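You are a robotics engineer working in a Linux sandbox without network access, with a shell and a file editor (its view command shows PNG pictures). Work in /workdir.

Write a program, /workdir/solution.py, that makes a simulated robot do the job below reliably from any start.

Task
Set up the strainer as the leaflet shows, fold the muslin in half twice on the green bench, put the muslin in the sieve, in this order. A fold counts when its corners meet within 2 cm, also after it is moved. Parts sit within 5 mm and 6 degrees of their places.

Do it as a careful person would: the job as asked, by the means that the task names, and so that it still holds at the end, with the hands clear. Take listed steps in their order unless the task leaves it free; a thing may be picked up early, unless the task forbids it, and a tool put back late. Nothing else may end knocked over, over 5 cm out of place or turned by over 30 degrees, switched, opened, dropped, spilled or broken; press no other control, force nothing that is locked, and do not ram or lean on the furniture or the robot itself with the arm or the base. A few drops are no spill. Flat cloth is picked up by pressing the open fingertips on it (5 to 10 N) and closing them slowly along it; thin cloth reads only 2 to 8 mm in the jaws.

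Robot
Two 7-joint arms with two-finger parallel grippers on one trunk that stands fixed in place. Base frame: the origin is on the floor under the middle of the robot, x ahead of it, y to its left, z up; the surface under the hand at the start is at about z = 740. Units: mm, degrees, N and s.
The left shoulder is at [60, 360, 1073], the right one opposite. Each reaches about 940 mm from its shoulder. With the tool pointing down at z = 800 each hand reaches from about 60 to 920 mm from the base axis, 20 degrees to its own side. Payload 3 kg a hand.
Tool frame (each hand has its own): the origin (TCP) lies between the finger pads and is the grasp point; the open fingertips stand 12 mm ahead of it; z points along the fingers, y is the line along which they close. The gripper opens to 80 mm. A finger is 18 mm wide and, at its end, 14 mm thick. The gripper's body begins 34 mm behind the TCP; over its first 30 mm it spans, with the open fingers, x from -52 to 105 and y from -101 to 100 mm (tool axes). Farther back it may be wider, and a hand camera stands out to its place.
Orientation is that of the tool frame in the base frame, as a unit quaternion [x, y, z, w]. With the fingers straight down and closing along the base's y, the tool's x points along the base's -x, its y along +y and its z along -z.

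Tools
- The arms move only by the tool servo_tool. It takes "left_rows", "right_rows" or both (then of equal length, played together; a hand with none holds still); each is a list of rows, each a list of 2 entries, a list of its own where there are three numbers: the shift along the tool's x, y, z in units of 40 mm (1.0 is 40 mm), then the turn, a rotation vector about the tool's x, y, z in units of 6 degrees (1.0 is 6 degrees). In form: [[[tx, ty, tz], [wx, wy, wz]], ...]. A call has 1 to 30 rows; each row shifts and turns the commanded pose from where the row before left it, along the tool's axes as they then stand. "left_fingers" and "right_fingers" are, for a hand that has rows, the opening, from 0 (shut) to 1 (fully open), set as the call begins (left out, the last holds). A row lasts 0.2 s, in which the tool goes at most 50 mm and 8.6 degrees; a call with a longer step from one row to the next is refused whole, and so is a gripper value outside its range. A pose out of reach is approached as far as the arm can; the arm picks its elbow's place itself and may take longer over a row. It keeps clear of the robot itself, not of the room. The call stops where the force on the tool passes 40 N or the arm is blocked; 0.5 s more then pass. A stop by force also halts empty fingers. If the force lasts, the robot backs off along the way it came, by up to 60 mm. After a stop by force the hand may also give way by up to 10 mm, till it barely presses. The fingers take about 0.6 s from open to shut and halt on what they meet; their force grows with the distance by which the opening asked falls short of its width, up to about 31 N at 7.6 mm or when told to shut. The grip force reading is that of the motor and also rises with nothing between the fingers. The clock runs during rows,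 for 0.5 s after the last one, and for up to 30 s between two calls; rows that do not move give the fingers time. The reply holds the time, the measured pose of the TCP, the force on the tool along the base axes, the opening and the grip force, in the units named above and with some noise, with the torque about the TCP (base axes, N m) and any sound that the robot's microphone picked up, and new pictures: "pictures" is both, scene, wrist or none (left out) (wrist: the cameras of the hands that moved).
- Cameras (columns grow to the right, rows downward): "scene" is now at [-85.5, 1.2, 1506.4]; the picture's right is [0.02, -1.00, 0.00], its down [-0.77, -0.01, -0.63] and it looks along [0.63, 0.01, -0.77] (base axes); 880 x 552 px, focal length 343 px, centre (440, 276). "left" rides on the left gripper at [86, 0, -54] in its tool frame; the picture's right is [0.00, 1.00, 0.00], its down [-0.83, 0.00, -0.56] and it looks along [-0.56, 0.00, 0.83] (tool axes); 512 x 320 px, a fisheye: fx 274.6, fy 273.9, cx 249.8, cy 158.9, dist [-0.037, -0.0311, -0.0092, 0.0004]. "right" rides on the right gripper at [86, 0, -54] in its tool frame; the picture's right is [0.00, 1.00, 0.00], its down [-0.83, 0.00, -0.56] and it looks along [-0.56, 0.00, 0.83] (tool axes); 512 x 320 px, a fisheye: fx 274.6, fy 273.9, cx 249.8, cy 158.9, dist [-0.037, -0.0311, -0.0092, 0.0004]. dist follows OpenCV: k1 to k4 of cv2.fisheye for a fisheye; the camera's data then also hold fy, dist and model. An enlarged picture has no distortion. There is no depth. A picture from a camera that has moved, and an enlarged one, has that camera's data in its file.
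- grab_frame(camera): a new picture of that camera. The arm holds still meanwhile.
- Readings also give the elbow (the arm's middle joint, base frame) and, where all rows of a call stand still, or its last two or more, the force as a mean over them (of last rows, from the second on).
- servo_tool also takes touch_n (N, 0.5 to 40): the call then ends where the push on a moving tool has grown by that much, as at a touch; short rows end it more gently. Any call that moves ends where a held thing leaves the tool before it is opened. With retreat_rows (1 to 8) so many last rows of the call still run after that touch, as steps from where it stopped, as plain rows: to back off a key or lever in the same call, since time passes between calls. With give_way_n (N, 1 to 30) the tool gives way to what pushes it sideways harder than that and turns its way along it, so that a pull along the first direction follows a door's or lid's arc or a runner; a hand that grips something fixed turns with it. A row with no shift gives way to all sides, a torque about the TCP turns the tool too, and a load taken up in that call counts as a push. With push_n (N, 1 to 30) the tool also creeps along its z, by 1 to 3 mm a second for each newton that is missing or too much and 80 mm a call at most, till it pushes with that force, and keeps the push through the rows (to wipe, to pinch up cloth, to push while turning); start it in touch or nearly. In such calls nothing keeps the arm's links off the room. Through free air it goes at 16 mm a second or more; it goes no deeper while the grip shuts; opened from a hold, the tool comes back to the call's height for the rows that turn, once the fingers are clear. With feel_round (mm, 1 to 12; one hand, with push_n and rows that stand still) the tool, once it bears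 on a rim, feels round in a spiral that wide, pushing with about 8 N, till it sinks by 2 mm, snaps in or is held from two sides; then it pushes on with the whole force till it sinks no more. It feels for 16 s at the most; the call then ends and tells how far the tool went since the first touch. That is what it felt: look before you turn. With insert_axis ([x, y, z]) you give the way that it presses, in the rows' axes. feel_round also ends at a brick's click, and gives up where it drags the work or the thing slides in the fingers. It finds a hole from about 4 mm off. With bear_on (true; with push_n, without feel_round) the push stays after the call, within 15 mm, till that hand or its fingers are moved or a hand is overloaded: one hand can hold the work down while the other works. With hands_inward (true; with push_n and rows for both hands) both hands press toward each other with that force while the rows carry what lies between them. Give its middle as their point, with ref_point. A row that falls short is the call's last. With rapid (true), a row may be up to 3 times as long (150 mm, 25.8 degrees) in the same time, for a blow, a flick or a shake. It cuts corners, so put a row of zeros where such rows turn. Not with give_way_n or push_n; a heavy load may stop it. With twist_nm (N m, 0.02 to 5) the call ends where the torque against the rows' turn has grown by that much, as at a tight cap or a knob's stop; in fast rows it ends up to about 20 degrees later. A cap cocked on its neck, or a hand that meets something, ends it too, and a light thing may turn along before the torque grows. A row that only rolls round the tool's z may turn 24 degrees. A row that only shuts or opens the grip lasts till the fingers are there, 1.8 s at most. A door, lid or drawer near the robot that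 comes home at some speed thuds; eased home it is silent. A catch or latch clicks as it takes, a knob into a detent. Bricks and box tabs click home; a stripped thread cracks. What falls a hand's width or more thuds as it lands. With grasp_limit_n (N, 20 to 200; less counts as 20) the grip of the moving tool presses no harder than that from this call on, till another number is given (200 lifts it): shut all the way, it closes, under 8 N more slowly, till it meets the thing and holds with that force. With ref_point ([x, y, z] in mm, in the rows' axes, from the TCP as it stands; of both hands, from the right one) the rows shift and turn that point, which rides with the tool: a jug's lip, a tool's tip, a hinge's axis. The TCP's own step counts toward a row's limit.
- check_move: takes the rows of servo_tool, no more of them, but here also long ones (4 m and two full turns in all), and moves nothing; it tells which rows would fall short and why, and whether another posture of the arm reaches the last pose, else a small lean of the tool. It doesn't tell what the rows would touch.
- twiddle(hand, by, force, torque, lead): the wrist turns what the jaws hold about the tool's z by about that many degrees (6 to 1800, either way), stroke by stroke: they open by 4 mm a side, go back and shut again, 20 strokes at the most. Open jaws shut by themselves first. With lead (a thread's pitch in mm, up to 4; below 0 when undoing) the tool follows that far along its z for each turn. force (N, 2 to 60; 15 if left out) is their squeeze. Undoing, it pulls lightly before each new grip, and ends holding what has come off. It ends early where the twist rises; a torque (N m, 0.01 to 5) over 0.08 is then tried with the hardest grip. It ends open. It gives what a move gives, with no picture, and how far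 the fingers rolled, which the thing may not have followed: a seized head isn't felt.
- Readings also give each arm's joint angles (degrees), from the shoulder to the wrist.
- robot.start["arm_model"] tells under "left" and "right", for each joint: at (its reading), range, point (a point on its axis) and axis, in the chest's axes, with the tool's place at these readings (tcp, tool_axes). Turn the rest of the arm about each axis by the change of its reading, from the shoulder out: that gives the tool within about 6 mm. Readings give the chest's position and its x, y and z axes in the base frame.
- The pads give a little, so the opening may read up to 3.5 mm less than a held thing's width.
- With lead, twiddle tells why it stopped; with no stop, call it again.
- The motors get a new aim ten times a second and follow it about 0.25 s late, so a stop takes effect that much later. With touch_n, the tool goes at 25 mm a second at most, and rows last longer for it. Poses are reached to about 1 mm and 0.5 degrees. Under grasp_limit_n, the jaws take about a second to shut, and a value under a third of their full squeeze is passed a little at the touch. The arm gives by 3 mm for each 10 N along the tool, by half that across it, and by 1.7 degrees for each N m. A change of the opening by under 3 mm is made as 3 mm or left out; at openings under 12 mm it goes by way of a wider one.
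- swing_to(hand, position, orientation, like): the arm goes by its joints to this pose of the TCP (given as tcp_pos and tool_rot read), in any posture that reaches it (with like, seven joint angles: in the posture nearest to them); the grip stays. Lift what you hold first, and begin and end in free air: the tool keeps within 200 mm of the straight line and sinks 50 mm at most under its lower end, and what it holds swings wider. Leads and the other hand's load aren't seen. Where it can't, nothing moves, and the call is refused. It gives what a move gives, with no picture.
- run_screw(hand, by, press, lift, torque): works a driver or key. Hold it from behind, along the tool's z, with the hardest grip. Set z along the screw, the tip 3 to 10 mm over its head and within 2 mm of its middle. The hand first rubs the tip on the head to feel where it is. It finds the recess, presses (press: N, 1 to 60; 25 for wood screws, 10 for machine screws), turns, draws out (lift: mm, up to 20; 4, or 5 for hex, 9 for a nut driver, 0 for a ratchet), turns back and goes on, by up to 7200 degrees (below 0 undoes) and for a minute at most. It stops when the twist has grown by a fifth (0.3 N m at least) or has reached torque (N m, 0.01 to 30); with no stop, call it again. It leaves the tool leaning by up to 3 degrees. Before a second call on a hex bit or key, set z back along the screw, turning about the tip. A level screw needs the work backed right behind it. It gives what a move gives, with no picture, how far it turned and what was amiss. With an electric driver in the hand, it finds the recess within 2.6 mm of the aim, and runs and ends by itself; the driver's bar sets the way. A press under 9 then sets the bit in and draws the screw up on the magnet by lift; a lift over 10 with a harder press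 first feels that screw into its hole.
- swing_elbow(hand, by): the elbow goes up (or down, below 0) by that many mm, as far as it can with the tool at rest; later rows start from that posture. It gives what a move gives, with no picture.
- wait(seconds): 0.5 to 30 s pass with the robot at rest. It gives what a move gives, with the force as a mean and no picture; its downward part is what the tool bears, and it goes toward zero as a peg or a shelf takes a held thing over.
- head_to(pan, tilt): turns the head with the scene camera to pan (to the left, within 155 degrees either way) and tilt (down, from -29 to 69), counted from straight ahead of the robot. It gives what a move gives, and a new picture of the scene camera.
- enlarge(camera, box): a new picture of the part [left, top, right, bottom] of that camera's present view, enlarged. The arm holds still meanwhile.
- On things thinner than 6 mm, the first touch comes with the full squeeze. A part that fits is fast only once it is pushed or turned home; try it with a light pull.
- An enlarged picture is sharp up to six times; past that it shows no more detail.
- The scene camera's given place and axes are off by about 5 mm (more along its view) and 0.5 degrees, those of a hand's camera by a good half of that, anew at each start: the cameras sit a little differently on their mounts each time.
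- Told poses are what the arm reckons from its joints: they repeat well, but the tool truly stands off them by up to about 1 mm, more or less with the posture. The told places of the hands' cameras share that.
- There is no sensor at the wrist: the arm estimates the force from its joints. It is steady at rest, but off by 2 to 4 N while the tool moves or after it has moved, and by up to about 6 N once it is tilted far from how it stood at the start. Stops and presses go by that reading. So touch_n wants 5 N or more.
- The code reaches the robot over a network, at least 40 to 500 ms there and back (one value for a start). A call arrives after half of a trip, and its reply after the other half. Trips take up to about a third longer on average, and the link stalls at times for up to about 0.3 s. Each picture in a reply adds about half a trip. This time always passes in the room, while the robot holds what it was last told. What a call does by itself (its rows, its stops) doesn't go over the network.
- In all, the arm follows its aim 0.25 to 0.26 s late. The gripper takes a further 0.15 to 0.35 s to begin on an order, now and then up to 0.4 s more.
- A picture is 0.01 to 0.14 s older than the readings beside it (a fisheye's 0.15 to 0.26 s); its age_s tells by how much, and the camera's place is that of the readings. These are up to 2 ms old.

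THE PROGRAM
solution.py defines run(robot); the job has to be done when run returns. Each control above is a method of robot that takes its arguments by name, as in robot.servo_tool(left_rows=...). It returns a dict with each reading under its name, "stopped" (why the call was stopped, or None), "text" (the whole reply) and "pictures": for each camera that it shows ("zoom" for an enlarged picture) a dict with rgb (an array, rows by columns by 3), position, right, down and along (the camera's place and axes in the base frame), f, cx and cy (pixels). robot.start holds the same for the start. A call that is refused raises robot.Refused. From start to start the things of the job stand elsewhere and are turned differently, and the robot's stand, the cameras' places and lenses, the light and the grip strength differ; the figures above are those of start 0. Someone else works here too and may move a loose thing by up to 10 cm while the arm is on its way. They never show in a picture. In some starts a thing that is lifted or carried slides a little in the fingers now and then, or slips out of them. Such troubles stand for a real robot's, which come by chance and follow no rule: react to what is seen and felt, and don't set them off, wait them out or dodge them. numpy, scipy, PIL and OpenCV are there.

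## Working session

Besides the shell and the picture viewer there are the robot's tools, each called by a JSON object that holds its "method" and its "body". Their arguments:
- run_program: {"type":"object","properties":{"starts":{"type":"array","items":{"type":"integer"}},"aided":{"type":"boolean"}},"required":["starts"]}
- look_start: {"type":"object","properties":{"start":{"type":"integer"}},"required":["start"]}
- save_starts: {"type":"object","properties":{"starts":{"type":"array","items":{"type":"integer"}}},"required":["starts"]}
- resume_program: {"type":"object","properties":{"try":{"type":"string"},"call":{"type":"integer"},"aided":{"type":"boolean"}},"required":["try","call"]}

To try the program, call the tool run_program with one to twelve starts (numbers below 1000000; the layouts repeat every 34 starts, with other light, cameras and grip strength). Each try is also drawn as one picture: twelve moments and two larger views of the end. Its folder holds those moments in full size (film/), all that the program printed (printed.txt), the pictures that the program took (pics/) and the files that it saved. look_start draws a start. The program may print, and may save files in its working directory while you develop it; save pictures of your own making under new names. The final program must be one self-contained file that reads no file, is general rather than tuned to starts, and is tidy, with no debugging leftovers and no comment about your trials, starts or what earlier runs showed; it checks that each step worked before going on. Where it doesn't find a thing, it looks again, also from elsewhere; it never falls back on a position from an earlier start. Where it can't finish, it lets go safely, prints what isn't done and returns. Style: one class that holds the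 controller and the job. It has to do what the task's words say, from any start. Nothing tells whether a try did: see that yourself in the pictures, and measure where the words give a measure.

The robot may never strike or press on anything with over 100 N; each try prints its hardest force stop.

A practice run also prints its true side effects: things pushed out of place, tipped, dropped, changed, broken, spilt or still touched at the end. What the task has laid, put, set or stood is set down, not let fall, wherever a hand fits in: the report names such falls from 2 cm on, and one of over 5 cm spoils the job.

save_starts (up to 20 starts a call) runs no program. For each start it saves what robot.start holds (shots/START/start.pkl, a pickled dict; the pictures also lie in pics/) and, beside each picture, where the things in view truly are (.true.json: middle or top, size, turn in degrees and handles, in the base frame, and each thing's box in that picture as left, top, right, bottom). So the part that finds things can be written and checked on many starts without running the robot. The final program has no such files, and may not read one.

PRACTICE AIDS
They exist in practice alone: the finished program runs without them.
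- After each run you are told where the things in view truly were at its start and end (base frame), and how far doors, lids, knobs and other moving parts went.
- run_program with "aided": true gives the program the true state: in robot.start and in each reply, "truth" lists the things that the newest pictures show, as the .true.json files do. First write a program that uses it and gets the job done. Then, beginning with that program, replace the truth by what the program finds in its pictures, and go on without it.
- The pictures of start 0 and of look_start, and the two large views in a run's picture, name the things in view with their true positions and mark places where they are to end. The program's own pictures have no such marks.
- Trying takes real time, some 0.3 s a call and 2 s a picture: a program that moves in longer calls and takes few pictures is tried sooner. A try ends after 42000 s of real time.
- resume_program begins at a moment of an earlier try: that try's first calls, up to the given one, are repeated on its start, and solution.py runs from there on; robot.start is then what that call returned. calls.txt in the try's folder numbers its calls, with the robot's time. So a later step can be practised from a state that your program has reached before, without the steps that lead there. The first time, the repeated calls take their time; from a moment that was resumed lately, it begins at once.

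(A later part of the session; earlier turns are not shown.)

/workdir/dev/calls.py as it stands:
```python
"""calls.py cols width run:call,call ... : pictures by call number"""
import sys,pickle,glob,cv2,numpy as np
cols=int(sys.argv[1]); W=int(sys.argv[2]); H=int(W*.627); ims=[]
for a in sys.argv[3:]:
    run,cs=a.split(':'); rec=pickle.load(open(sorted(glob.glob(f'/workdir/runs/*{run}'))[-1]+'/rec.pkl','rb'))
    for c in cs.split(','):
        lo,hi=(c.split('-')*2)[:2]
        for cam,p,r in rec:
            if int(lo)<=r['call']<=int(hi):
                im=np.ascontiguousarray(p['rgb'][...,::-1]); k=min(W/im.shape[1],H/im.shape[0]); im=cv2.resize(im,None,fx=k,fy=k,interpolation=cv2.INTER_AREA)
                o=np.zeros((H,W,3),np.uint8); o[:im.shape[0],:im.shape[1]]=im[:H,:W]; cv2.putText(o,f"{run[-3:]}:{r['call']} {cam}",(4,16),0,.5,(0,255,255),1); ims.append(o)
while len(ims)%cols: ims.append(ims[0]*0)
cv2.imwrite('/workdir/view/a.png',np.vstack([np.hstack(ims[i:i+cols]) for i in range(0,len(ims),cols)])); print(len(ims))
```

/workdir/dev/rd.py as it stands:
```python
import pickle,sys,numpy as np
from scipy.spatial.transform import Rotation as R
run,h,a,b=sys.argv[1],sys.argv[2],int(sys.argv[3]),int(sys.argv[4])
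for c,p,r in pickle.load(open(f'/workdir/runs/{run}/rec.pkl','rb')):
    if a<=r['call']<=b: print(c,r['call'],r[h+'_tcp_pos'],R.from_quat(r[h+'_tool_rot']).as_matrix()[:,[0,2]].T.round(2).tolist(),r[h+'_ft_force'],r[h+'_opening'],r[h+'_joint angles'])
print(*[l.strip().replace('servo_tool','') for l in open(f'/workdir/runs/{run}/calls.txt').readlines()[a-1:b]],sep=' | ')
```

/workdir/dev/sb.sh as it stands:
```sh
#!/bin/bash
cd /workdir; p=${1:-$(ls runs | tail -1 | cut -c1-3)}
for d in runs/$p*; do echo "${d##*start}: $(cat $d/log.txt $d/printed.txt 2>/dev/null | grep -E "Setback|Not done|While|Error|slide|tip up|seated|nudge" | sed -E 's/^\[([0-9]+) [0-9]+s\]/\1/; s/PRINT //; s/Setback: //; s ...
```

```bash
cd /workdir && dev/sb.sh 136 | cut -c1-400; grep -h "push" runs/136_*/log.txt | cut -c1-100; grep -h -B1 "overhang" runs/136_*/log.txt | grep -v "^--" | cut -d']' -f2- | paste - - | cut -c1-120; grep -v survey runs/136_start6120/log.txt | head -30 | cut -c1-200; tail -4 runs/136_start6120/log.txt | cut -c1-200
```

```text
6120: 76 DROP;86 the bearer is not where it was seen;107 DROP;191   NOT seated [ 3.5 -0.7 10.4] [0.1 0.  0. ] m0.97;239   NOT seated [ 4.5 -0.3 10.5] [0.4 0.  0. ] m0.95;246 the hand met something on its way to the sieve;297   NOT seated [ 5.7 -0.7 10.3] [ 0.2 -0.   0. ] m0.95;349   NOT seated [ 5.6 -0.8 10.5] [ 0. -0.  0.] m0.90;382 a bearer is nowhere to be seen;409 a bearer is nowhere to be see
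6121: 127   seated [ 1.3 -0.3  0. ] [0.4 0.  0. ] m0.96;157 pinch;185 pinch;
6122: 132 DROP;194   seated [-1.9  0.2  0. ] [ 0.1 -0.   0. ] m0.98;
6123: 72 an arm fell short of its goal;78 an arm fell short of its goal;80 an arm fell short of its goal;82 an arm fell short of its goal;84 an arm fell short of its goal;86 an arm fell short of its goal;88 an arm fell short of its goal;90 an arm fell short of its goal;92 an arm fell short of its goal;94 an arm fell short of its goal;96 an arm fell short of its goal;98 an arm fell short of its goa
6124: 142   seated [ 0.3 -0.5  0.1] [-0.3  0.   0. ] m0.98;
6125: 25 DROP;144   seated [0.3 1.2 0.1] [-0.1  0.  -0. ] m0.97;
6126: 145   seated [ 0.1  0.5 -0. ] [-0.1 -0.   0. ] m0.97;
6127: 145   seated [1.8 0.1 0.1] [ 0.3  0.  -0. ] m0.96;186 pinch;
6128: 73 DROP;106 the bearer is not square in the jaws;183   NOT seated [-1.9  0.6  0.1] [ 0.2 -0.   0. ] m0.98;185 nudge right [ 1.2 -1.1 -0.1];199   seated [0.3 0.7 0.1] [180.  -0.   0.] m0.88;
6129: 51 DROP;97 tip up;116 slide;203   seated [1.  1.3 0.1] [-0.1  0.  -0. ] m0.97;
6130: 166   NOT seated [2.  1.3 0. ] [ 0.3  0.  -0. ] m0.98;168 nudge right [ 1.8 -0.7 -0. ];182   seated [0.8 1.3 0.1] [ 0.1  0.  -0. ] m0.93;
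6131: 114   seated [-0.2  1.   0.1] [-0.3 -0.  -0. ] m0.98;
[253 519s]   push 3.9 0.2 0.5 0.2 0.5 0.5
[264 472s]   push 3.7 0.1 0.8 1.0 0.8
[367 719s]   push 4.1 0.3 0.7 1.0 1.5 1.3
[222 403s]   push 3.7 0.5 0.8 0.8 0.6
[226 462s]   push 3.5 0.5 1.3 1.8 2.1 1.5
[216 394s]   push 3.7 0.8 1.1 1.3 1.8 1.7
[267 502s]   push 3.9 0.0 0.2 0.7 0.3 0.2
[289 547s]   push 4.5 -0.2 0.1 0.4 0.9 0.5
[274 582s]   push 4.3 0.2 0.9 1.1 1.2 1.3
[262 490s]   push 3.9 0.2 0.9 0.1 0.2
[197 386s]   push 3.9 1.0 1.2 1.0 2.0 1.6
 cloth [[404,12],[382,-141],[537,-158],[567,-12]] a0.25 m10 s10 	   overhang 28
 cloth [[306,24],[280,-125],[438,-152],[470,-6]] a0.26 m7 s10 	   overhang 26
 cloth [[356,76],[328,-73],[488,-102],[522,48]] a0.25 m7 s7 	   overhang 26
 cloth [[352,102],[330,-48],[488,-78],[520,78]] a0.26 m7 s7 	   overhang 26
 cloth [[298,44],[280,-108],[436,-136],[468,17]] a0.26 m7 s6 	   overhang 26
 cloth [[310,46],[282,-106],[435,-131],[471,13]] a0.25 m9 s11 	   overhang 28
 cloth [[348,35],[330,-115],[486,-138],[516,12]] a0.25 m7 s8 	   overhang 29
 cloth [[248,27],[232,-123],[386,-142],[413,3]] a0.25 m8 s9 	   overhang 26
 cloth [[369,54],[332,-105],[488,-132],[524,22]] a0.26 m5 s15 	   overhang 26
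 cloth [[402,30],[381,-118],[536,-147],[570,6]] a0.26 m7 s8 	   overhang 27
 cloth [[357,39],[334,-112],[489,-130],[522,12]] a0.26 m11 s11 	   overhang 26
[12 19s] mounts {'scene': [-1.43, 5.73, 7.39, -0.11, -0.2, 0.67], 'left': [1.2, -2.72, 7.46, 0.03, 0.16, -0.07], 'right': [1.79, 3.91, -3.92, 0.0, -0.02, 0.25]} [ 553.3 -412.7  740. ] [18.2  0.   0. ]
[15 26s] take r bearer 350 -51 759 g -62 0 
[29 48s]   rub 2.0 [ 0.2 -0.4  6.1] [-0.2  2.2 -0.3]
[41 65s] take r bearer 400 216 759 g -62 0 
[57 93s]   rub 2.0 [ 0.2 -0.2  6.2] [ 0.1  1.8 -0. ]
[69 109s] take r bearer 362 -492 759 g -62 24 
[76 124s] STOP stopped in row 1 (right hand): the held thing left the tool; the commanded pose is now the measured one
[76 125s] PRINT Setback: stopped in row 1 (right hand): the held thing left the tool; the commanded pose is now the measured one
[84 138s] take r bearer 366 -491 763 g -75 0 
[86 142s] PRINT Setback: the bearer is not where it was seen
[89 147s] hunt [ 366. -491.  763.]
[95 160s]   found [610.  241.4 740. ] [75.2  0.  -0. ] m0.98 [ 367.  -492.8  759. ] [85.2  0.  -0. ] m0.96
[96 160s] take r bearer 367 -493 759 g -62 24 
[107 179s] STOP stopped in row 6 (right hand): the held thing left the tool; the commanded pose is now the measured one
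[107 180s] PRINT Setback: stopped in row 6 (right hand): the held thing left the tool; the commanded pose is now the measured one
[111 189s] hunt [ 434. -492.  896.]
[117 202s]   found [610.  241.4 740. ] [75.2  0.  -0. ] m0.97 [ 401.7 -548.5  759. ] [85.2 -0.  -0. ] m0.96
[118 202s] take r bearer 402 -549 759 g -75 0 
[141 234s] take r sieve 610 241 740 g 0 0 
[158 260s]   held [ 1.3  1.3 -0.9] [-0.2  7.2 -0. ]
[166 268s]   held [ 1.1  1.1 -1.1] [-0.2  7.1 -0.1]
[173 275s]   held [ 1.1  1.2 -1. ] [-0.3  7.1  0. ]
[180 281s]   held [ 1.1  1.  -1. ] [-0.2  7.1 -0. ]
[191 297s]   NOT seated [ 3.5 -0.7 10.4] [0.1 0.  0. ] m0.97
[193 297s] take r sieve 556 -412 833 g 0 0 
[210 316s]   held [ 1.7  1.2 -0.4] [-0.3  4.2 -0. ]
[216 323s]   held [ 1.5  1.1 -0.5] [-0.2  4.3  0. ]
[222 329s]   held [ 1.6  1.3 -0.2] [-0.4  4.4  0. ]
[227 334s]   held [ 1.6  1.3 -0.3] [-0.3  4.5  0. ]
[239 350s]   NOT seated [ 4.5 -0.3 10.5] [0.4 0.  0. ] m0.95
[856 1647s] take r sieve 720 -656 740 g 0 0 
[879 1680s]   seated [ 0.3 -1.7  0.1] [-0.1 -0.  -0. ] m0.96
[879 1680s] PRINT Not done: set up the strainer; find the bench's edge; fold the muslin twice and put it in the sieve; see the muslin lie folded in the sieve
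[880 1680s] END
```

```bash
cd /workdir && sed -n '/^\[118 /,/^\[141 /p' runs/136_start6120/log.txt | cut -c1-200; echo ...; sed -n '/^\[191 /,$p' runs/136_start6120/log.txt | grep -v "  held" | cut -c1-150 | sed 's/PRINT Setback: //' | awk 'NR<=48'; echo ...;  sed -n '/^\[191 /,$p' runs/136_start6120/log.txt | grep -v "  held" | cut -c1-150 | sed 's/PRINT Setback: //' | tail -16
```

```text
[118 202s] take r bearer 402 -549 759 g -75 0 
[140 234s] survey [ 553 -412  740]0.97 [610 241 740]0.97 [ 553 -412  814]0.96 [ 576 -483  814]0.95 [ 529 -341  814]0.96
[141 234s] take r sieve 610 241 740 g 0 0 
...
[191 297s]   NOT seated [ 3.5 -0.7 10.4] [0.1 0.  0. ] m0.97
[192 297s] survey [ 552 -412  740]0.96 [ 556 -412  833]0.95 [ 552 -412  814]0.96 [ 576 -484  814]0.95 [ 529 -341  814]0.96
[193 297s] take r sieve 556 -412 833 g 0 0 
[239 350s]   NOT seated [ 4.5 -0.3 10.5] [0.4 0.  0. ] m0.95
[240 350s] survey [ 552 -412  740]0.86 [ 557 -411  833]0.93 [ 552 -412  814]0.96 [ 576 -484  814]0.95 [ 529 -341  814]0.96
[241 350s] take r sieve 557 -411 833 g 0 0 
[246 360s] the hand met something on its way to the sieve
[249 365s] survey [ 552 -412  740]0.90 [ 558 -413  833]0.95 [ 552 -412  814]0.96 [ 576 -484  814]0.95 [ 529 -341  814]0.96
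[250 365s] take r sieve 558 -413 833 g 0 0 
[297 418s]   NOT seated [ 5.7 -0.7 10.3] [ 0.2 -0.   0. ] m0.95
[298 418s] survey [ 552 -412  740]0.82 [ 558 -411  833]0.90 [ 552 -412  814]0.96 [ 576 -484  814]0.95 [ 529 -341  814]0.96
[299 418s] take r sieve 558 -411 833 g 0 0 
[349 478s]   NOT seated [ 5.6 -0.8 10.5] [ 0. -0.  0.] m0.90
[350 478s] hunt [ 552. -412.  814.]
[382 556s] a bearer is nowhere to be seen
[384 562s] hunt
[409 622s] a bearer is nowhere to be seen
[411 628s] hunt
[436 689s] a bearer is nowhere to be seen
[440 698s] hunt
[465 759s] a bearer is nowhere to be seen
[467 765s] hunt
[492 826s] a bearer is nowhere to be seen
[495 834s] hunt
[520 895s] a bearer is nowhere to be seen
[523 902s] hunt
[548 963s] a bearer is nowhere to be seen
[551 970s] hunt
[576 1031s] a bearer is nowhere to be seen
[578 1036s] hunt
[603 1097s] a bearer is nowhere to be seen
[607 1106s] hunt
[632 1167s] a bearer is nowhere to be seen
[634 1172s] hunt
[659 1234s] a bearer is nowhere to be seen
[662 1241s] hunt
[687 1302s] a bearer is nowhere to be seen
[690 1309s] hunt
[715 1370s] a bearer is nowhere to be seen
[718 1378s] hunt
[743 1438s] a bearer is nowhere to be seen
[745 1444s] hunt
[770 1504s] a bearer is nowhere to be seen
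[774 1514s] hunt
[780 1527s]   found [ 557.8 -411.5  833.4] [18.2 -0.   0. ] m0.95 TOPPLED [ 482.6 -429.7  784.6] [120.6 -29.4 -44.6] m0.60
[780 1527s] survey [ 552 -412  740]0.95 [ 558 -411  833]0.95 [ 576 -484  814]0.95 [ 529 -341  814]0.96 [ 483 -430  785]0.60
[781 1527s] take r sieve 558 -411 833 g 0 0 [ 740. -656.]
[801 1561s] hunt [ 483. -430.  785.]
...
[801 1561s] hunt [ 483. -430.  785.]
[807 1575s]   found [ 740. -656.  740.] [-90.   0.   0.] m0.86 [ 559.8 -409.2  818.2] [18.   2.5 -0.2] m0.99
[807 1575s] survey [ 552 -412  740]0.94 [ 740 -656  740]0.86 [ 576 -484  814]0.95 [ 529 -341  814]0.96 [ 560 -409  818]0.99
[808 1575s] take r bearer 560 -409 818 g -62 0 
[824 1598s]   rub 2.0 [-0.5  0.5  9.9] [ 0.4 -0.1  0.3]
[835 1614s] survey [ 552 -411  740]0.96 [ 740 -656  740]0.86 [ 575 -482  814]0.95 [ 529 -339  814]0.96 [ 552 -411  814]0.99
[836 1614s] take r sieve 740 -656 740 g 0 0 
[846 1627s] STOP stopped in row 5 (right hand): the held thing left the tool; the commanded pose is now the measured one
[846 1629s] stopped in row 5 (right hand): the held thing left the tool; the commanded pose is now the measured one
[849 1634s] hunt [ 718. -620.  846.]
[855 1647s]   found [ 719.7 -655.5  740. ] [-2.3  0.  -0. ] m0.96 [ 552.  -410.7  813.9] [17.7  0.   0. ] m0.99
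[855 1647s] survey [ 552 -411  740]0.93 [ 720 -656  740]0.96 [ 575 -482  814]0.95 [ 529 -339  814]0.96 [ 552 -411  814]0.99
[856 1647s] take r sieve 720 -656 740 g 0 0 
[879 1680s]   seated [ 0.3 -1.7  0.1] [-0.1 -0.  -0. ] m0.96
[879 1680s] PRINT Not done: set up the strainer; find the bench's edge; fold the muslin twice and put it in the sieve; see the muslin lie folded in th
[880 1680s] END
```

```bash
cd /workdir && cat src/30_strainer.py
```

```text
    # ------------------------------------------------------------ setting up the strainer

    def seats(self, shape):
        """Where parts of this shape belong on the tub; x runs along the bearers."""
        if shape is SIEVE:
            return [self.tub["pose"] @ frame([0, 0, NOTCH_FLOOR + BAR])]
        return [self.tub["pose"] @ frame([0, y, NOTCH_FLOOR + BAR / 2]) for y in NOTCHES]

    def effort(self, hand, tool):
        """How awkward a grip is for the arm; one that has been tried before counts as worse."""
        tips = fingertips(30)
        repeats = sum(np.allclose(place(tool, tips), place(old, tips), atol=10) for old in self.grips_tried)
        return abs(wrist_turn(hand, tool)) / 200 + stretch_of(hand, tool) / 400 + 4 * repeats ** 2

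    def takings(self, thing, pose, hard, soft):
        """The ways in which a hand can get at a part that lies at this pose."""
        shape = thing["shape"]
        tips = fingertips(shape["width"] + 14)
        for hand, same, grip in product(HANDS, symmetries(shape), shape["grips"]):
            tool = pose @ same @ grip["come"]
            if (tool[2, 2] < -0.45 and in_reach(hand, tool) and headroom(hard, place(tool, BODY)) > 3
                    and headroom(hard, place(tool, tips)) > 0):
                on_cloth = headroom(soft, place(tool, tips)) < 0
                heeling = max(abs(tool[2, 1]) - 0.42, 0)
                yield dict(grip, hand=hand, same=same, thing=thing, tool=tool,
                           cost=grip["cost"] + 4 * on_cloth + 30 * heeling + self.effort(hand, tool))

    def leadings(self, thing, pose, heights, path):
        """The ways to lead a bearer by one end along a path that is given in its own frame."""
        points = np.vstack([BODY, fingertips(BAR + 14)])
        for hand, same in product(HANDS, symmetries(BEARER)):
            tools = [pose @ same @ path[i] for i in (0, len(path) // 2, -1)]
            if all(in_reach(hand, tool) and headroom(heights, place(tool, points)) > -1 for tool in tools):
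                room = min(span(wrist(tool), shoulder(arm)) for tool in tools for arm in HANDS)
                yield {"hand": hand, "same": same, "thing": thing, "path": path, "come": path[0],
                       "tool": tools[0], "end": tools[-1],
                       "cost": self.effort(hand, tools[0]) + max(350 - room, 0) / 10}

    def tippings(self, thing, pose, heights, limit=HOPELESS):
        """The ways to stand a toppled bearer up where it lies, best first."""
        if thing["shape"] is not TOPPLED or not lies_flat(TOPPLED, pose):
            return []
        return cheapest(chain(*(self.leadings(thing, pose, heights, tipping(s)) for s in (1, -1))), limit)

    def slidings(self, thing):
        """Ways to slide a bearer out of a tight place to where a hand has room to take it."""
        shape, pose = thing["shape"], thing["pose"]
        if shape is SIEVE or not lies_flat(shape, pose):
            return
        bare, hard, roomy = (self.heights(margin, thing, cloth=False) for margin in (0, 4, 12))
        plans, grips = [], [wing_grip(shape, 1), wing_grip(shape, -1), NECK_GRIP]
        for length, grip, course in product((60, 100, 140, 180), grips, range(0, 360, 30)):
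            path = [shifted(grip, share * (length * heading(course) + UP)) for share in (0, 0.5, 1)]
            plans += [dict(plan, cost=plan["cost"] + length / 40)
                      for plan in self.leadings(thing, pose, hard, path)]
        for plan in cheapest(plans):
            way = (plan["end"] - plan["tool"])[:3, 3]
            swept = np.vstack([place(pose, shape["edges"][:, 0]) + way * i / 4 for i in range(1, 5)])
            if (headroom(bare, swept) > -3 and (swept[:, :2] == np.clip(swept[:, :2], *self.area)).all()
                    and any(self.takings(thing, shifted(pose, way), roomy, roomy))):
                yield plan

    def fittings(self, takings):
        """Of these ways to take a part, those after which the same hand can seat it, best first."""
        plans = []
        for taking in takings:
            hand, shape = taking["hand"], taking["thing"]["shape"]
            if not taking["exact"] or taking["cost"] > HOPELESS:
                continue
            taken = [bearer for bearer in self.bearers if shape is BEARER and "seat" in bearer]
            free = [seat for seat in self.seats(shape) if all(off_by(b, seat) > 20 for b in taken)]
            seat = max(free, key=lambda seat: span(seat[:3, 3], (0, 0)))
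            for goal in (seat, seat @ frame(0, turn(UP * 180))):
                tool = leaned_in(hand, goal @ taking["hold"], 5, REACH)
                if in_reach(hand, tool, REACH + 10):
                    cost = (taking["cost"] + abs(wrist_turn(hand, tool)) / 200 + stretch_of(hand, tool) / 200
                            + 20 * self.tall_map[map_cells(place(tool, BODY))].mean() ** 0.3)
                    plans.append(dict(taking, cost=cost, end=tool, seat=relative(self.tub["pose"], goal)))
        return cheapest(plans)

    def nudgings(self, takings):
        """Of these ways to take a part, those that slide home a sieve that all but sits on its seat."""
        plans, (seat,) = [], self.seats(SIEVE)
        for taking in takings:
            if taking["thing"] is self.sieve and off_by(self.sieve, seat) < 7:
                nudge = max((seat @ same @ np.linalg.inv(self.sieve["pose"]) for same in symmetries(SIEVE)),
                            key=np.trace)
                plans.append(dict(taking, nudge=nudge, end=nudge @ taking["tool"]))
        return cheapest(plans, HOPELESS)

    def relays(self, thing):
        """Ways to bring a part to a near free spot where one hand can stand it up, or take and seat it."""
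        shape, pose = thing["shape"], thing["pose"]
        hard, soft = self.heights(4, thing, cloth=False), self.heights(16, thing)
        roomy = self.heights(16, thing, cloth=False)
        takings = cheapest(self.takings(thing, pose, hard, soft))
        points = ground_grid(self.area[0] + 40, self.area[1] - 140, 25, shape["rest"]).reshape(-1, 3)
        points = sorted(points if takings else [], key=lambda point: span(point, pose[:3, 3]))
        for point, yaw in product(points, (90, 0)):
            spot = frame(point, turn(UP * yaw))
            foot = place(spot, shape["underside"])
            if headroom(soft, foot) < -1 or (foot[:, :2] < self.area[0] + 20).any():
                continue
            easy = (taking for taking in self.takings(thing, spot, roomy, soft)
                    if taking["cost"] < EASY and in_reach(taking["hand"], taking["tool"], REACH - 20))
            if not (self.tippings(thing, spot, soft, EASY) if shape is TOPPLED else self.fittings(easy)):
                continue
            plans = []
            for taking, same in product(takings, symmetries(shape)):
                hand, tool = taking["hand"], spot @ same @ taking["hold"]
                if in_reach(hand, tool) and headroom(roomy, place(tool, BODY)) > 3:
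                    turned = abs(wrist_turn(hand, tool) - wrist_turn(hand, taking["tool"]))
                    plans.append(dict(taking, cost=taking["cost"] + turned / 100, end=tool, spot=spot @ same))
            yield from cheapest(plans)

    def in_the_way(self, bearer):
        """Whether a loose bearer lies on something, or where the seated ones would cover it."""
        return (bearer["pose"][2, 3] > bearer["shape"]["rest"] + 12
                or any(lies_under(bearer, part(BEARER, seat)) for seat in self.seats(BEARER)))

    def options(self, loose):
        """Lists of plans for these parts, the most direct first."""
        takings = [taking for thing in loose for taking in self.takings(
            thing, thing["pose"], self.heights(4, thing, cloth=False), self.heights(16, thing))]
        yield self.nudgings(takings)
        yield self.fittings(takings)
        for thing in loose:
            yield self.tippings(thing, thing["pose"], self.heights(4, thing))
        yield from map(self.relays, loose)
        yield from map(self.slidings, loose)

    def first_feasible(self, plans):
        for plan in islice(plans, 25):
            tool, end = plan["tool"], plan["end"]
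            stations = [shifted(tool, UP * 130), tool @ frame([0, 0, -38]), tool,
                        shifted(tool, UP * 100), shifted(end, UP * 100), end]
            if self.can_follow(plan["hand"], stations):
                return plan
        return None

    def see_again(self, hand, thing):
        """The part's pose as this hand's camera shows it, unless it has been moved meanwhile."""
        seen, view = dict(thing), self.look(hand)
        fit([view], [seen], self.things(thing))
        likeness = seen["match"] * filled(view, seen, self.things(thing) + view["hand"])
        if likeness < 0.6 or span(seen["pose"][:3, 3], thing["pose"][:3, 3]) > 8:
            thing["lost"] = True
            raise RuntimeError(f"the {thing['shape']['name']} is not where it was seen")
        return seen["pose"]

    def reach_for(self, plan):
        """Look at the part once more from above and bring the open fingers round it."""
        self.grips_tried.append(plan["tool"])
        hand, thing = plan["hand"], plan["thing"]
        shape = thing["shape"]
        thing["pose"] = thing["pose"] @ plan["same"]
        self.park([other for other in HANDS if other != hand])
        self.travel({hand: shifted(thing["pose"] @ plan["come"], UP * 130)}, opening=60, settle=2)
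        thing["pose"] = self.see_again(hand, thing)
        tool = thing["pose"] @ plan["come"]
        self.move({hand: tool @ frame([0, 0, -38])}, opening=shape["width"] + 14, step=30, settle=1)
        self.see_again(hand, thing)
        if self.move({hand: tool}, touch_n=9):
            raise RuntimeError(f"the hand met something on its way to the {shape['name']}")

    def lead(self, plan):
        """Grip one end and take it along its path; the bearer is then looked for anew."""
        hand, thing = plan["hand"], plan["thing"]
        self.reach_for(plan)
        self.set_fingers([hand], 0)
        thing["lost"] = True
        try:
            self.move({hand: [thing["pose"] @ tool for tool in plan["path"]]}, step=12, settle=1)
        finally:
            self.release(hand, BAR)

    def take(self, plan):
        """Grip the part and draw it clear."""
        hand, thing = plan["hand"], plan["thing"]
        self.reach_for(plan)
        shape, tool = thing["shape"], self.pose(hand)
        held = np.linalg.inv(plan["hold"])
        held[[0, 2], 3] = relative(tool, thing["pose"])[[0, 2], 3]
        thing.pop("seat", None)
        self.load = dict(plan, origin=thing["pose"], held=held, bias=np.eye(4))
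        if plan["roll"]:
            self.set_fingers([hand], shape["width"] + 2)
            self.shift([hand], UP * 1.5)
        self.set_fingers([hand], 0)
        self.see_load()
        bias = relative(self.load["held"], held)
        if shape is BEARER and np.abs(bias[:3, 3]).max() < 4:
            self.load.update(held=held, bias=bias)
        foot = place(thing["pose"], shape["underside"])
        if ndimage.binary_dilation(self.cloth_map, iterations=6)[map_cells(foot)].any():
            cloth = MAP[self.cloth_map].mean(0)
            away = unit(level(tool[:3, 1] * (tool[:3, 1] @ (thing["pose"][:3, 3] - cloth)), 0))
            hard = self.heights(4, thing, cloth=False)
            points = np.vstack([foot, place(tool, BODY), place(tool, fingertips(shape["width"]))])
            slide = UP * 4
            while span(slide, (0, 0)) < 50 and headroom(hard, points + slide + 10 * away) > 0:
                slide = slide + 10 * away
            self.move({hand: [shifted(tool, UP * 4), shifted(tool, slide)]}, step=12)
        self.shift([hand], UP * 25, step=15)

    def feel_load(self):
        hand, thing = self.load["hand"], self.load["thing"]
        if abs(self.opening(hand) - thing["shape"]["width"]) > 4:
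            raise RuntimeError(f"the {thing['shape']['name']} is not square in the jaws")
        thing["pose"] = self.pose(hand) @ self.load["held"]

    def see_load(self, with_tub=False):
        """Measure how the part sits in the jaws, and where the tub is if enough of it shows.

        The bias is what this close view got wrong when the part had just been gripped.
        """
        self.feel_load()
        hand, thing = self.load["hand"], self.load["thing"]
        seen = part(thing["shape"], thing["pose"] @ np.linalg.inv(self.load["bias"]), HELD)
        tub = dict(self.tub)
        views = [self.look(hand)]
        if thing["shape"] is SIEVE or not self.load["exact"]:
            views.append(self.zoom_on(thing["pose"][:3, 3], 190))
        fit(views, [seen, tub], self.things(thing, self.tub))
        if seen["match"] < 0.3:
            raise RuntimeError(f"the {thing['shape']['name']} is not seen in the jaws")
        if with_tub and thing["shape"] is SIEVE:
            rest_at(BENCH + self.load["seat"][2, 3], views, seen, self.things(thing), within=6.5)
        thing["pose"] = seen["pose"] @ self.load["bias"]
        self.load["held"] = relative(self.pose(hand), thing["pose"])
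        if with_tub and tub["match"] > 0.4:
            self.tub["pose"] = tub["pose"]
        elif with_tub and tub["sighted"] > 25:
            raise RuntimeError("the tub is not where it was seen")

    def tool_for(self, goal, above):
        """The tool's pose that holds the load this far above a goal."""
        tool = shifted(goal, UP * above) @ np.linalg.inv(self.load["held"])
        return leaned_in(self.load["hand"], tool, 5, REACH)

    def carry(self, goal, above):
        """Take the load over a goal, low but with room for a bearer to tilt in the jaws over the tub."""
        hand, thing = self.load["hand"], self.load["thing"]
        load, heights = place(self.load["held"], thing["shape"]["underside"]), self.heights(12, thing)
        if thing["shape"] is not SIEVE:
            heights[heights > BENCH + NOTCH_FLOOR] += 20
        self.move({hand: self.route(hand, self.tool_for(goal, above), heights, load, margin=22)}, settle=2)

    def release(self, hand, width):
        self.set_fingers([hand], width + 14)
        self.load = None
        clear = self.pose(hand) @ frame([0, 0, -40])
        self.move({hand: [clear, leaned_in(hand, shifted(clear, UP * 100))]}, step=30, settle=2)

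    def set_down(self, goal):
        hand, thing = self.load["hand"], self.load["thing"]
        self.carry(goal, 25)
        self.see_load()
        self.move({hand: [self.tool_for(goal, 25), self.tool_for(goal, 8)]}, step=15)
        self.move({hand: self.tool_for(goal, -3)}, touch_n=6, step=3)
        thing["pose"] = goal
        self.release(hand, thing["shape"]["width"])

    def lower_onto(self, goal):
        """Line the load up just over its seat and lower it till it touches."""
        hand, thing = self.load["hand"], self.load["thing"]
        if off_by(thing, at_height(goal, thing["pose"][2, 3])) > 6:
            self.carry(goal, 45)
        hover = self.tool_for(goal, 22)
        ends = place(self.load["held"], MARKS[:2])
        for _ in range(3):
            self.move({hand: hover}, step=15)
            if np.abs(place(hover, ends) - place(self.pose(hand), ends))[:, :2].max() < 0.7:
                break
        path = [self.tool_for(goal, z) for z in (18, 15, 12, 11, 10, 9, 8, 7, 6, 4, 2, 0.5, -0.5)]
        if self.move({hand: path}, touch_n=5, settle=1):
            self.set_fingers([hand], 0, rows=1)

    def rub_in(self, goal, size):
        """Slide the bearer about under a light push; if an end stays up, jiggle it between loose jaws."""
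        hand, bearer = self.load["hand"], self.load["thing"]
        off = relative(goal, bearer["pose"])
        square = goal @ np.linalg.inv(frame(level(off[:3, 3], 0), turn(UP * bearing(off[:3, 0]))))
        middle = square @ relative(goal, self.pose(hand))
        path = [shifted(middle, goal[:3, :3] @ [0.8 * size * np.sin(phase), size * np.sin(2 * phase), 0])
                for phase in np.linspace(0, 2 * np.pi, 25)]
        self.move({hand: path}, push_n=5)
        self.see_load()
        if perched(bearer, goal):
            self.set_fingers([hand], BAR + 4, rows=2)
            path = [shifted(self.pose(hand), by * size * goal[:3, 1] + 2 * UP) for by in (1.5, -1.5, 0)]
            self.move({hand: path}, step=2)
            self.set_fingers([hand], 0, rows=3)

    def seat(self):
        """Fit the load on the tub. A sieve that lands on a row of end blocks shows by its slope which one."""
        hand, thing, seat = self.load["hand"], self.load["thing"], self.load["seat"]
        self.carry(self.tub["pose"] @ seat, 45)
        self.see_load(with_tub=True)
        self.lower_onto(self.tub["pose"] @ seat)
        downhill = 0.0
        for size in (2.0, 2.6, 3.4, 4.5):
            self.see_load(with_tub=True)
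            goal = self.tub["pose"] @ seat
            astray = span(thing["pose"][:3, 3], goal[:3, 3]) > 6
            if thing["shape"] is SIEVE and perched(thing, goal):
                downhill += np.clip(200 * goal[:3, 0] @ thing["pose"][:3, 2], -4, 4)
                self.lower_onto(goal @ frame(downhill * AHEAD))
            elif astray or (thing["shape"] is SIEVE and off_by(thing, goal) > size):
                self.lower_onto(goal)
            elif perched(thing, goal):
                self.rub_in(goal, size)
            else:
                break
        self.release(hand, thing["shape"]["width"])
        self.confirm_seat(hand, thing, seat)

    def nudge(self, plan):
        """Slide the sieve on the bearers by as much as it was seen to lie off its seat."""
        hand, sieve = plan["hand"], plan["thing"]
        self.reach_for(plan)
        self.set_fingers([hand], 0)
        try:
            self.move({hand: shifted(plan["nudge"] @ self.pose(hand), UP / 2)}, step=1.5, settle=2)
            sieve["pose"] = plan["nudge"] @ sieve["pose"]
        finally:
            self.release(hand, SIEVE["width"])
        self.confirm_seat(hand, sieve, relative(self.tub["pose"], *self.seats(SIEVE)), leeway=1)

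    def confirm_seat(self, hand, thing, seat, leeway=0):
        """Look from above, from the side and from the head whether the part sits on its seat."""
        views, tool = [self.look(hand)], self.pose(hand)
        aside = level(tool[:3, 1], 0) * np.copysign(120, tool[:3, 1] @ (PARKED[hand] - tool)[:3, 3])
        self.travel({hand: leaned_in(hand, shifted(tool, aside + UP * 40))}, settle=2)
        views.append(self.look(hand))
        self.park()
        views.append(self.zoom_on(self.tub["pose"][:3, 3], 190))
        seen = part(thing["shape"], thing["pose"], FREE)
        fit(views, [seen, self.tub], self.things(thing, self.tub))
        rest_at(BENCH + seat[2, 3], views, seen, self.things(thing))
        thing["pose"] = seen["pose"]
        if seen["match"] > 0.55 and off_by(thing, self.tub["pose"] @ seat) < thing["shape"]["play"] + leeway:
            thing["seat"] = seat

    def build_step(self):
        """Make the next move toward the finished strainer. Tells whether it already stands."""
        self.survey()
        loose = [bearer for bearer in self.bearers if "seat" not in bearer]
        if not loose and "seat" in self.sieve:
            return True
        piles = [(thing, other) for thing in loose for other in self.things(self.tub, thing)
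                 if lies_under(thing, other)]
        if loose and span(self.sieve["pose"][:3, 3], self.tub["pose"][:3, 3]) < 200:
            options = [self.relays(self.sieve)]
        elif piles:
            lower, upper = max(piles, key=lambda pile: pile[1]["pose"][2, 3])
            options = [self.slidings(lower) if "seat" in upper else [], self.relays(upper)]
        else:
            options = chain(self.options([*filter(self.in_the_way, loose)]),
                            self.options(loose or [self.sieve]))
        plan = next(filter(None, map(self.first_feasible, options)), None)
        if plan is None:
            raise RuntimeError("no hand can get at the next part")
        if "path" in plan:
            self.lead(plan)
        elif "nudge" in plan:
            self.nudge(plan)
        elif "seat" in plan:
            self.take(plan)
            self.seat()
        else:
            self.take(plan)
            self.set_down(plan["spot"])
        return False
```

```bash
cd /workdir && python3 dev/rd.py 136_start6120 right 118 141 | cut -c1-150 | head -24; sed -n '/def survey/,$p' src/20_room.py; grep -n "def rest_at" -A14 src/*.py | cut -d- -f3-; grep -n "def off_by" -A22 src/20_room.py | cut -d- -f3-
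```

```text
right 120 [395.0, -623.4, 889.7] [[-0.08, -1.0, 0.0], [0.0, -0.0, -1.0]] [-0.3, 0.1, -0.4] 60.0 [-33.7, -1.0, -4.5, 151.5, 0.0, 29.3, -123.6]
right 122 [395.5, -622.7, 796.7] [[-0.08, -1.0, -0.0], [0.0, -0.0, -1.0]] [-0.9, 0.0, -0.5] 32.0 [-37.3, 15.4, -0.6, 150.4, 1.1, 14.1, -124.3]
right 125 [395.0, -623.7, 759.3] [[-0.09, -1.0, -0.0], [-0.01, 0.0, -1.0]] [-1.2, 0.2, -1.1] 18.0 [-37.1, 22.6, -0.8, 148.3, 0.7, 9.3, -123.4]
right 128 [456.8, -363.1, 859.9] [[-0.95, -0.31, 0.0], [0.0, -0.0, -1.0]] [-0.4, -0.1, -1.3] 18.0 [-23.8, 0.2, 23.3, 156.9, -0.5, 22.8, -18.2]
right 132 [458.1, -364.5, 814.2] [[-0.95, -0.31, 0.0], [0.0, -0.0, -1.0]] [-0.2, -0.4, 2.7] 18.0 [-22.1, 10.0, 18.7, 155.7, -12.5, 15.1, -9.8]
right 135 [458.1, -364.0, 954.1] [[-0.95, -0.31, 0.0], [0.0, -0.0, -1.0]] [-0.8, -0.4, -0.8] 32.0 [-24.2, -16.4, 24.7, 154.3, 10.2, 41.0, -26.3]
right 137 [495.2, -478.1, 992.9] [[-0.95, -0.31, 0.0], [0.0, -0.0, -1.0]] [-0.1, -0.2, -1.4] 32.0 [-30.7, -10.8, 15.5, 142.9, 3.8, 47.5, -36.3]
scene 139 [300.6, -640.6, 1120.6] [[-0.94, -0.34, -0.0], [-0.0, 0.0, -1.0]] [-0.3, 0.4, -1.5] 32.0 [-42.2, -33.9, -6.2, 143.7, -3.6, 70.4, -66.2]
scene 140 [300.6, -640.6, 1120.6] [[-0.94, -0.34, -0.0], [-0.0, 0.0, -1.0]] [-0.3, 0.4, -1.5] 32.0 [-42.2, -33.9, -6.2, 143.7, -3.6, 70.4, -66.2]
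118 203.5 s check_move | 119 206.4 s  | 120 206.6 s grab_frame | 121 208.4 s  | 122 208.5 s grab_frame | 123 210.8 s  | 124 212.7 s  | 125 212.8 s gra
    def survey(self):
        """Check where everything is, with the arms out of the head's view."""
        self.park()
        view = self.zoom(*self.area)
        if not self.track(view, self.tub):
            self.find_tub(view)
        gone = [thing for thing in self.things(self.tub) if not self.still_there(view, thing)]
        left = self.things(self.tub, *gone)
        self.sieve = next((thing for thing in left if thing["shape"] is SIEVE), None)
        self.bearers = [thing for thing in left if thing["shape"] is not SIEVE]
        if self.missing():
            self.hunt(view, [thing["pose"][:3, 3] for thing in gone])
        self.map_the_rest(view)

    def hunt(self, view, spots):
        """Look from all round for the missing parts, which may lie any way: at these spots, then all over."""
        front = self.area[0, 0]
        for x, y, _ in spots + [(front + 190, y, 0) for y in (-480, -200, 80, 360)]:
            spot = level((np.clip(x, front + 100, 800), y), BENCH + 60)
            views = [view] + self.look_round({"left" if y > 0 else "right": spot})
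            for shape in self.missing():
                self.make_out(views, spot, shape)
            if not self.missing():
                return
        raise RuntimeError(f"a {self.missing()[0]['name']} is nowhere to be seen")

    def make_out(self, views, spot, shape):
        options = [part(shape, pose, FREE) for cloud in stray_wood(views, spot, self.things())[:3]
                   for pose in free_poses(shape, cloud)]
        for reaches in ((20, 12, 6), (10, 6, 3, 3)):
            for option in options:
                fit(views, [option], self.things(), reaches)
            options = [option for option in options if not any(map(partial(coincide, option), self.bearers))]
            options = sorted(options, key=lambda option: -option["match"])[:4]
        if not options or options[0]["match"] < 0.6:
            return
        best = dict(options[0], freedom=FLAT)
        if shape is SIEVE:
            self.sieve = best
        else:
            best = right_way_up(best)
            self.bearers.append(best)
        rest_at(best["shape"]["rest"], views, best, self.things(best))

    def map_the_rest(self, view):
        """Split what covers the bench besides the parts into the muslin and things to keep off."""
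        colours = colours_at(view, MAP)
        rest = ((MAP[..., :2] > self.area[0] + 10) & (MAP[..., :2] < self.area[1] - 10)).all(2)
        rest &= (colours != GREEN) & (colours != UNSEEN)
        rest[rest] = np.isinf(cast(view, MAP[rest], self.things())[0])
        rest = ndimage.binary_opening(rest, iterations=3)
        pale = rest & (colours == CREAM)
        depth = ndimage.distance_transform_edt(pale) * MAP_CELL
        self.cloth_map = np.zeros_like(rest)
        if depth.max() > 28:
            seed = tuple(np.argwhere(depth > 28)[0])
            self.cloth_map = cloth_region(view, MAP, rest, seed)
        if (MAP[self.cloth_map, 0] > self.area[1, 0] - 30).any():
            self.cloth_map[:] = False
        self.tall_map = ndimage.binary_opening(rest & ~self.cloth_map, iterations=7)

    def look_round(self, spots):
        """Views from three sides of the spot that is given for each hand."""
        views = []
        for turned in (55, -45, -145):
            goals = {}
            for hand, spot in spots.items():
                yaw = bearing(spot - shoulder(hand)) + turned * SIDE[hand]
                goals[hand] = leaned_in(hand, tool_pose(spot - 70 * heading(yaw) + UP * 210, yaw))
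            self.travel(goals, opening=80, settle=2)
            views += [self.look(hand) for hand in spots]
        return views

    def calibrate(self, view):
        """Learn how the cameras sit on their mounts from views of the same parts from all round."""
        others = [self.sieve] if self.sieve else self.bearers
        spots = [place(thing["pose"], UP * thing["shape"]["boxes"][:, 1, 2].max())
                 for thing in (self.tub, *others)]
        spots.sort(key=lambda spot: spot[1])
        if spots[-1][1] - spots[0][1] < 350:
            raise RuntimeError("too few parts of the strainer are to be seen")
        views = [view] + self.look_round({"left": spots[-1], "right": spots[0]})
        fit(views, self.things(), reaches=(30, 30, 20, 12), cameras=["scene"])
        for reaches in ((10, 6, 4, 3), (4, 3, 3)):
            self.face_notches(views)
            fit(views, self.things(), reaches=reaches, cameras=MOUNT)
        self.find_bench()
        self.map_the_rest(view)
src/20_room.py:108:def rest_at(z, views, thing, others, within=4.5):
    """Fit a part that all but lies level at this height again, as resting there."""
    resting = frame(level(thing["pose"][:3, 3], z), turn(UP * bearing(thing["pose"][:3, 0])))
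    if off_by(thing, resting) < within and thing["pose"][2, 2] > 0.98:
        thing.update(pose=resting, freedom=FLAT)
        fit(views, [thing], others, reaches=(6, 3, 3))


def lies_under(thing, other):
    edges = thing["shape"]["edges"]
    points = place(relative(other["pose"], thing["pose"]), edges[:, 0] - 2 * (edges[:, 1] + edges[:, 2]))
    upward = other["pose"][2:3, :3]
    return np.isfinite(first_hits(points[:, None, None], upward, other["shape"]["boxes"])).any()


92:def off_by(thing, pose):


 marks, axis=1).max()









 3
```

```bash
cd /workdir && python3 dev/calls.py 3 620 136_start6120:128,132,135,137,139,140; sed -n 86,106p src/20_room.py; sed -n '/def track/,/def survey/p' src/20_room.py
```

```text
6


def symmetries(shape):
    return [frame(0, turn(UP * yaw)) for yaw in range(0, 360, shape["period"])]


def off_by(thing, pose):
    """How far the ends of a part lie from where they would at this pose."""
    marks = MARKS[:len(symmetries(thing["shape"]))]
    return min(np.linalg.norm(place(relative(pose, thing["pose"] @ same), marks) - marks, axis=1).max()
               for same in symmetries(thing["shape"]))


def perched(thing, seat):
    """Whether an end of a part is held up: that of a bearer by the tub's rim, the sieve's by end blocks."""
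    return place(relative(seat, thing["pose"]), MARKS[:2])[:, 2].max() > 5


def coincide(thing, other):
    return off_by(thing, other["pose"]) < BAR - 3

    def track(self, view, thing):
        """Tells whether a part is still about where it was; keeps the finer pose if it has not moved."""
        before, marks = thing["pose"], thing["shape"]["edges"][:, 0]
        fit([view], [thing], self.things(thing), reaches=(8, 4, 3))
        if thing["match"] < 0.55 or np.abs(place(before, marks) - place(thing["pose"], marks)).max() < 3:
            thing["pose"] = before
        return thing["match"] >= 0.55

    def still_there(self, view, thing):
        if "seat" not in thing:
            return "lost" not in thing and self.track(view, thing)
        thing["pose"] = self.tub["pose"] @ thing["seat"]
        return filled(view, thing, self.things(thing)) > 0.7

    def missing(self):
        return [SIEVE] * (self.sieve is None) + [BEARER] * (len(NOTCHES) - len(self.bearers))

    def survey(self):
```

View /workdir/view/a.png

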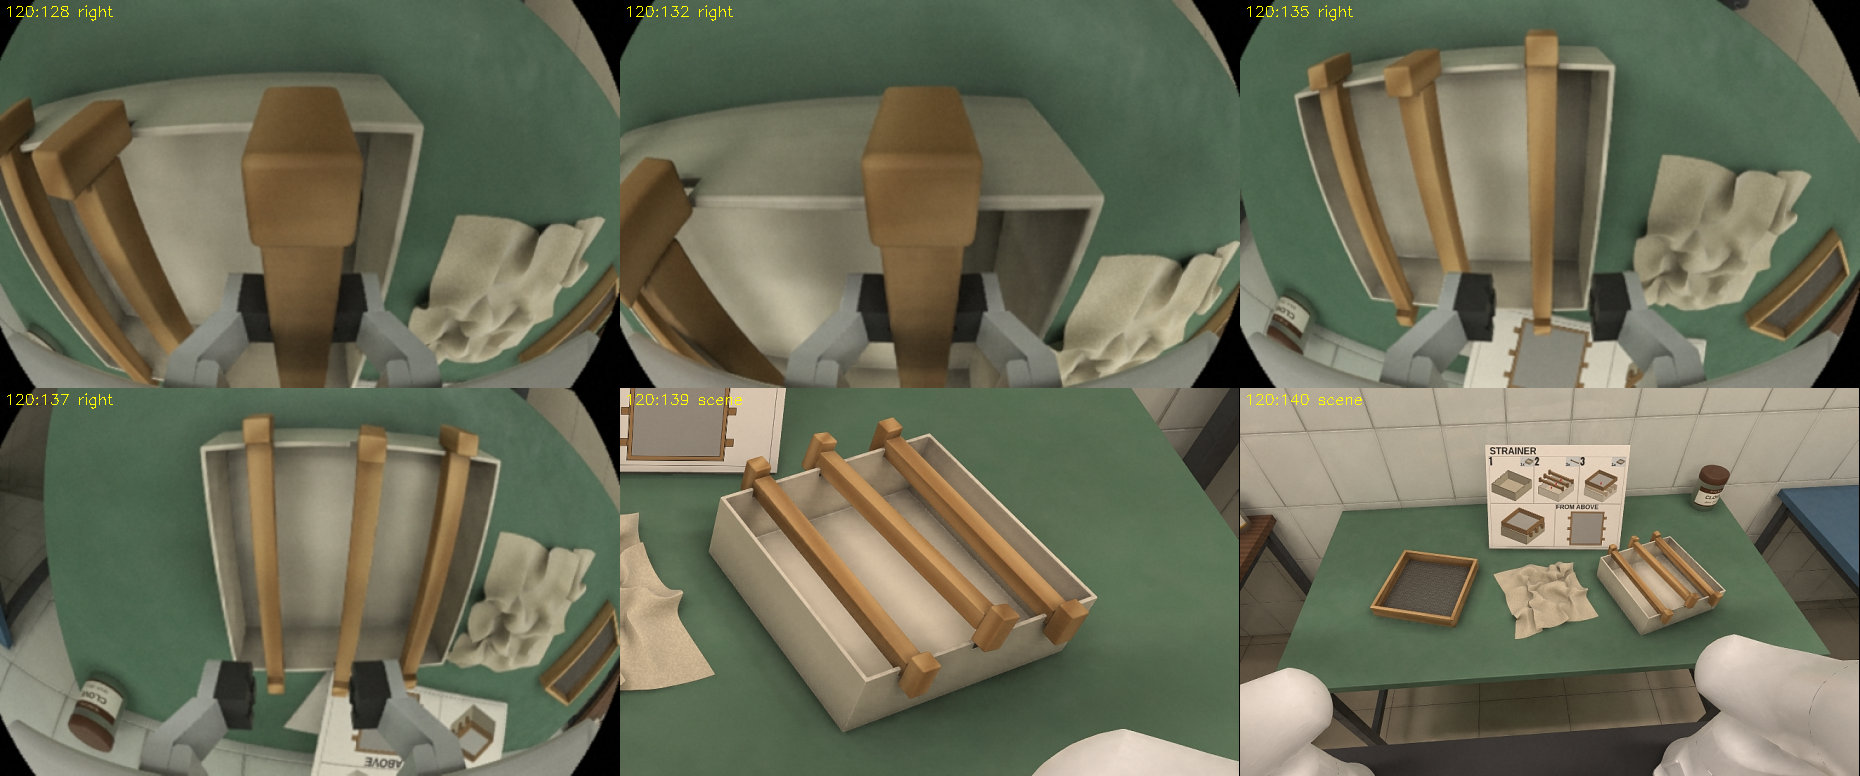

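```bash
cd /workdir && python3 dev/rd.py 136_start6120 right 56 112 | cut -c1-110 | head -34; python3 dev/rd.py 136_start6120 right 100 110 | tail -1
```

```text
right 57 [494.0, -431.3, 822.0] [[-0.95, -0.31, 0.01], [-0.01, -0.0, -1.0]] [-0.1, 0.3, -1.4] 18.0 [-29.3, 13.
right 59 [493.2, -431.7, 814.0] [[-0.95, -0.31, 0.01], [-0.01, -0.0, -1.0]] [-1.6, -1.0, 2.3] 18.0 [-28.6, 14.
right 60 [493.2, -431.7, 814.0] [[-0.95, -0.31, 0.01], [-0.01, -0.0, -1.0]] [-1.6, -1.0, 2.3] 18.0 [-28.6, 14.
right 63 [493.2, -430.9, 952.4] [[-0.95, -0.31, 0.01], [-0.01, -0.0, -1.0]] [-0.1, 0.1, -1.3] 32.0 [-29.9, -8.
right 65 [530.7, -544.8, 992.7] [[-0.95, -0.31, 0.01], [-0.01, -0.0, -1.0]] [0.1, -0.3, -1.8] 32.0 [-34.9, -1.
scene 67 [298.9, -639.3, 1119.7] [[-0.94, -0.34, -0.01], [0.01, -0.0, -1.0]] [0.0, 0.5, -1.3] 32.0 [-45.1, -34
scene 68 [298.9, -639.3, 1119.7] [[-0.94, -0.34, -0.01], [0.01, -0.0, -1.0]] [0.0, 0.5, -1.3] 32.0 [-45.1, -34
right 71 [355.2, -554.4, 894.0] [[-0.06, -1.0, -0.0], [0.4, -0.03, -0.91]] [0.6, -0.6, -0.6] 60.0 [0.2, -15.5,
right 73 [340.5, -552.4, 798.8] [[-0.07, -1.0, 0.0], [0.41, -0.03, -0.91]] [-0.3, 1.4, 0.1] 32.0 [-119.1, -49.
scene 83 [300.3, -639.9, 1120.3] [[-0.94, -0.34, -0.0], [-0.0, 0.0, -1.0]] [-0.3, 0.5, -1.4] 31.8 [-49.3, -33.
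right 86 [359.8, -566.6, 896.1] [[-0.05, -1.0, 0.01], [0.4, -0.03, -0.91]] [0.9, 1.1, -0.5] 59.8 [9.6, -18.5, 
scene 89 [300.5, -640.0, 1120.3] [[-0.94, -0.34, -0.01], [0.01, 0.0, -1.0]] [-0.4, 0.2, -0.1] 59.8 [-53.5, -34
right 91 [382.0, -423.9, 1008.9] [[-0.24, 0.97, 0.0], [-0.01, -0.0, -1.0]] [-0.2, -0.5, -0.8] 79.7 [-56.9, -48
right 93 [336.1, -519.2, 1009.9] [[-0.91, -0.41, -0.0], [0.0, -0.0, -1.0]] [0.0, 1.1, -0.9] 79.7 [-45.7, -39.6
right 95 [438.9, -549.6, 1010.0] [[0.56, -0.83, 0.0], [0.0, -0.0, -1.0]] [-0.2, -0.7, -1.0] 79.7 [-27.3, -16.8
right 98 [358.8, -554.4, 895.0] [[-0.08, -1.0, -0.0], [0.4, -0.03, -0.91]] [-0.2, 1.0, -0.5] 59.8 [2.3, -15.6,
right 100 [343.0, -552.5, 799.2] [[-0.09, -1.0, 0.0], [0.4, -0.04, -0.91]] [-0.1, 0.2, -0.9] 31.8 [-120.5, -45
right 105 [358.5, -554.1, 765.9] [[-0.08, -1.0, 0.0], [0.4, -0.04, -0.91]] [-0.5, 0.9, -0.5] 17.7 [-123.7, -56
scene 111 [300.3, -640.3, 1120.0] [[-0.94, -0.34, -0.0], [0.0, -0.0, -1.0]] [-0.4, 0.9, 0.0] 0.0 [-49.3, -34.0
56 92.8 s  | 57 92.9 s grab_frame | 58 98.7 s  | 59 98.9 s grab_frame | 60 99.2 s grab_frame | 61 101.1 s  | 6
100 170.1 s grab_frame | 101 172.4 s  | 102 174.7 s  | 103 175.5 s  | 104 177.2 s  | 105 177.4 s grab_frame | 106 178.6 s  | 107 180.4 s  | 108 182.1 s  | 109 185.9 s  | 110 188.8 s swing_to
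```

```bash
cd /workdir && python3 dev/calls.py 3 560 136_start6120:65,67,95,113,115,117; sed -n 106,110p runs/136_start6120/calls.txt
```

```text
6
106 178.6 s servo_tool
107 180.4 s servo_tool
108 182.1 s servo_tool
109 185.9 s servo_tool
110 188.8 s swing_to
```

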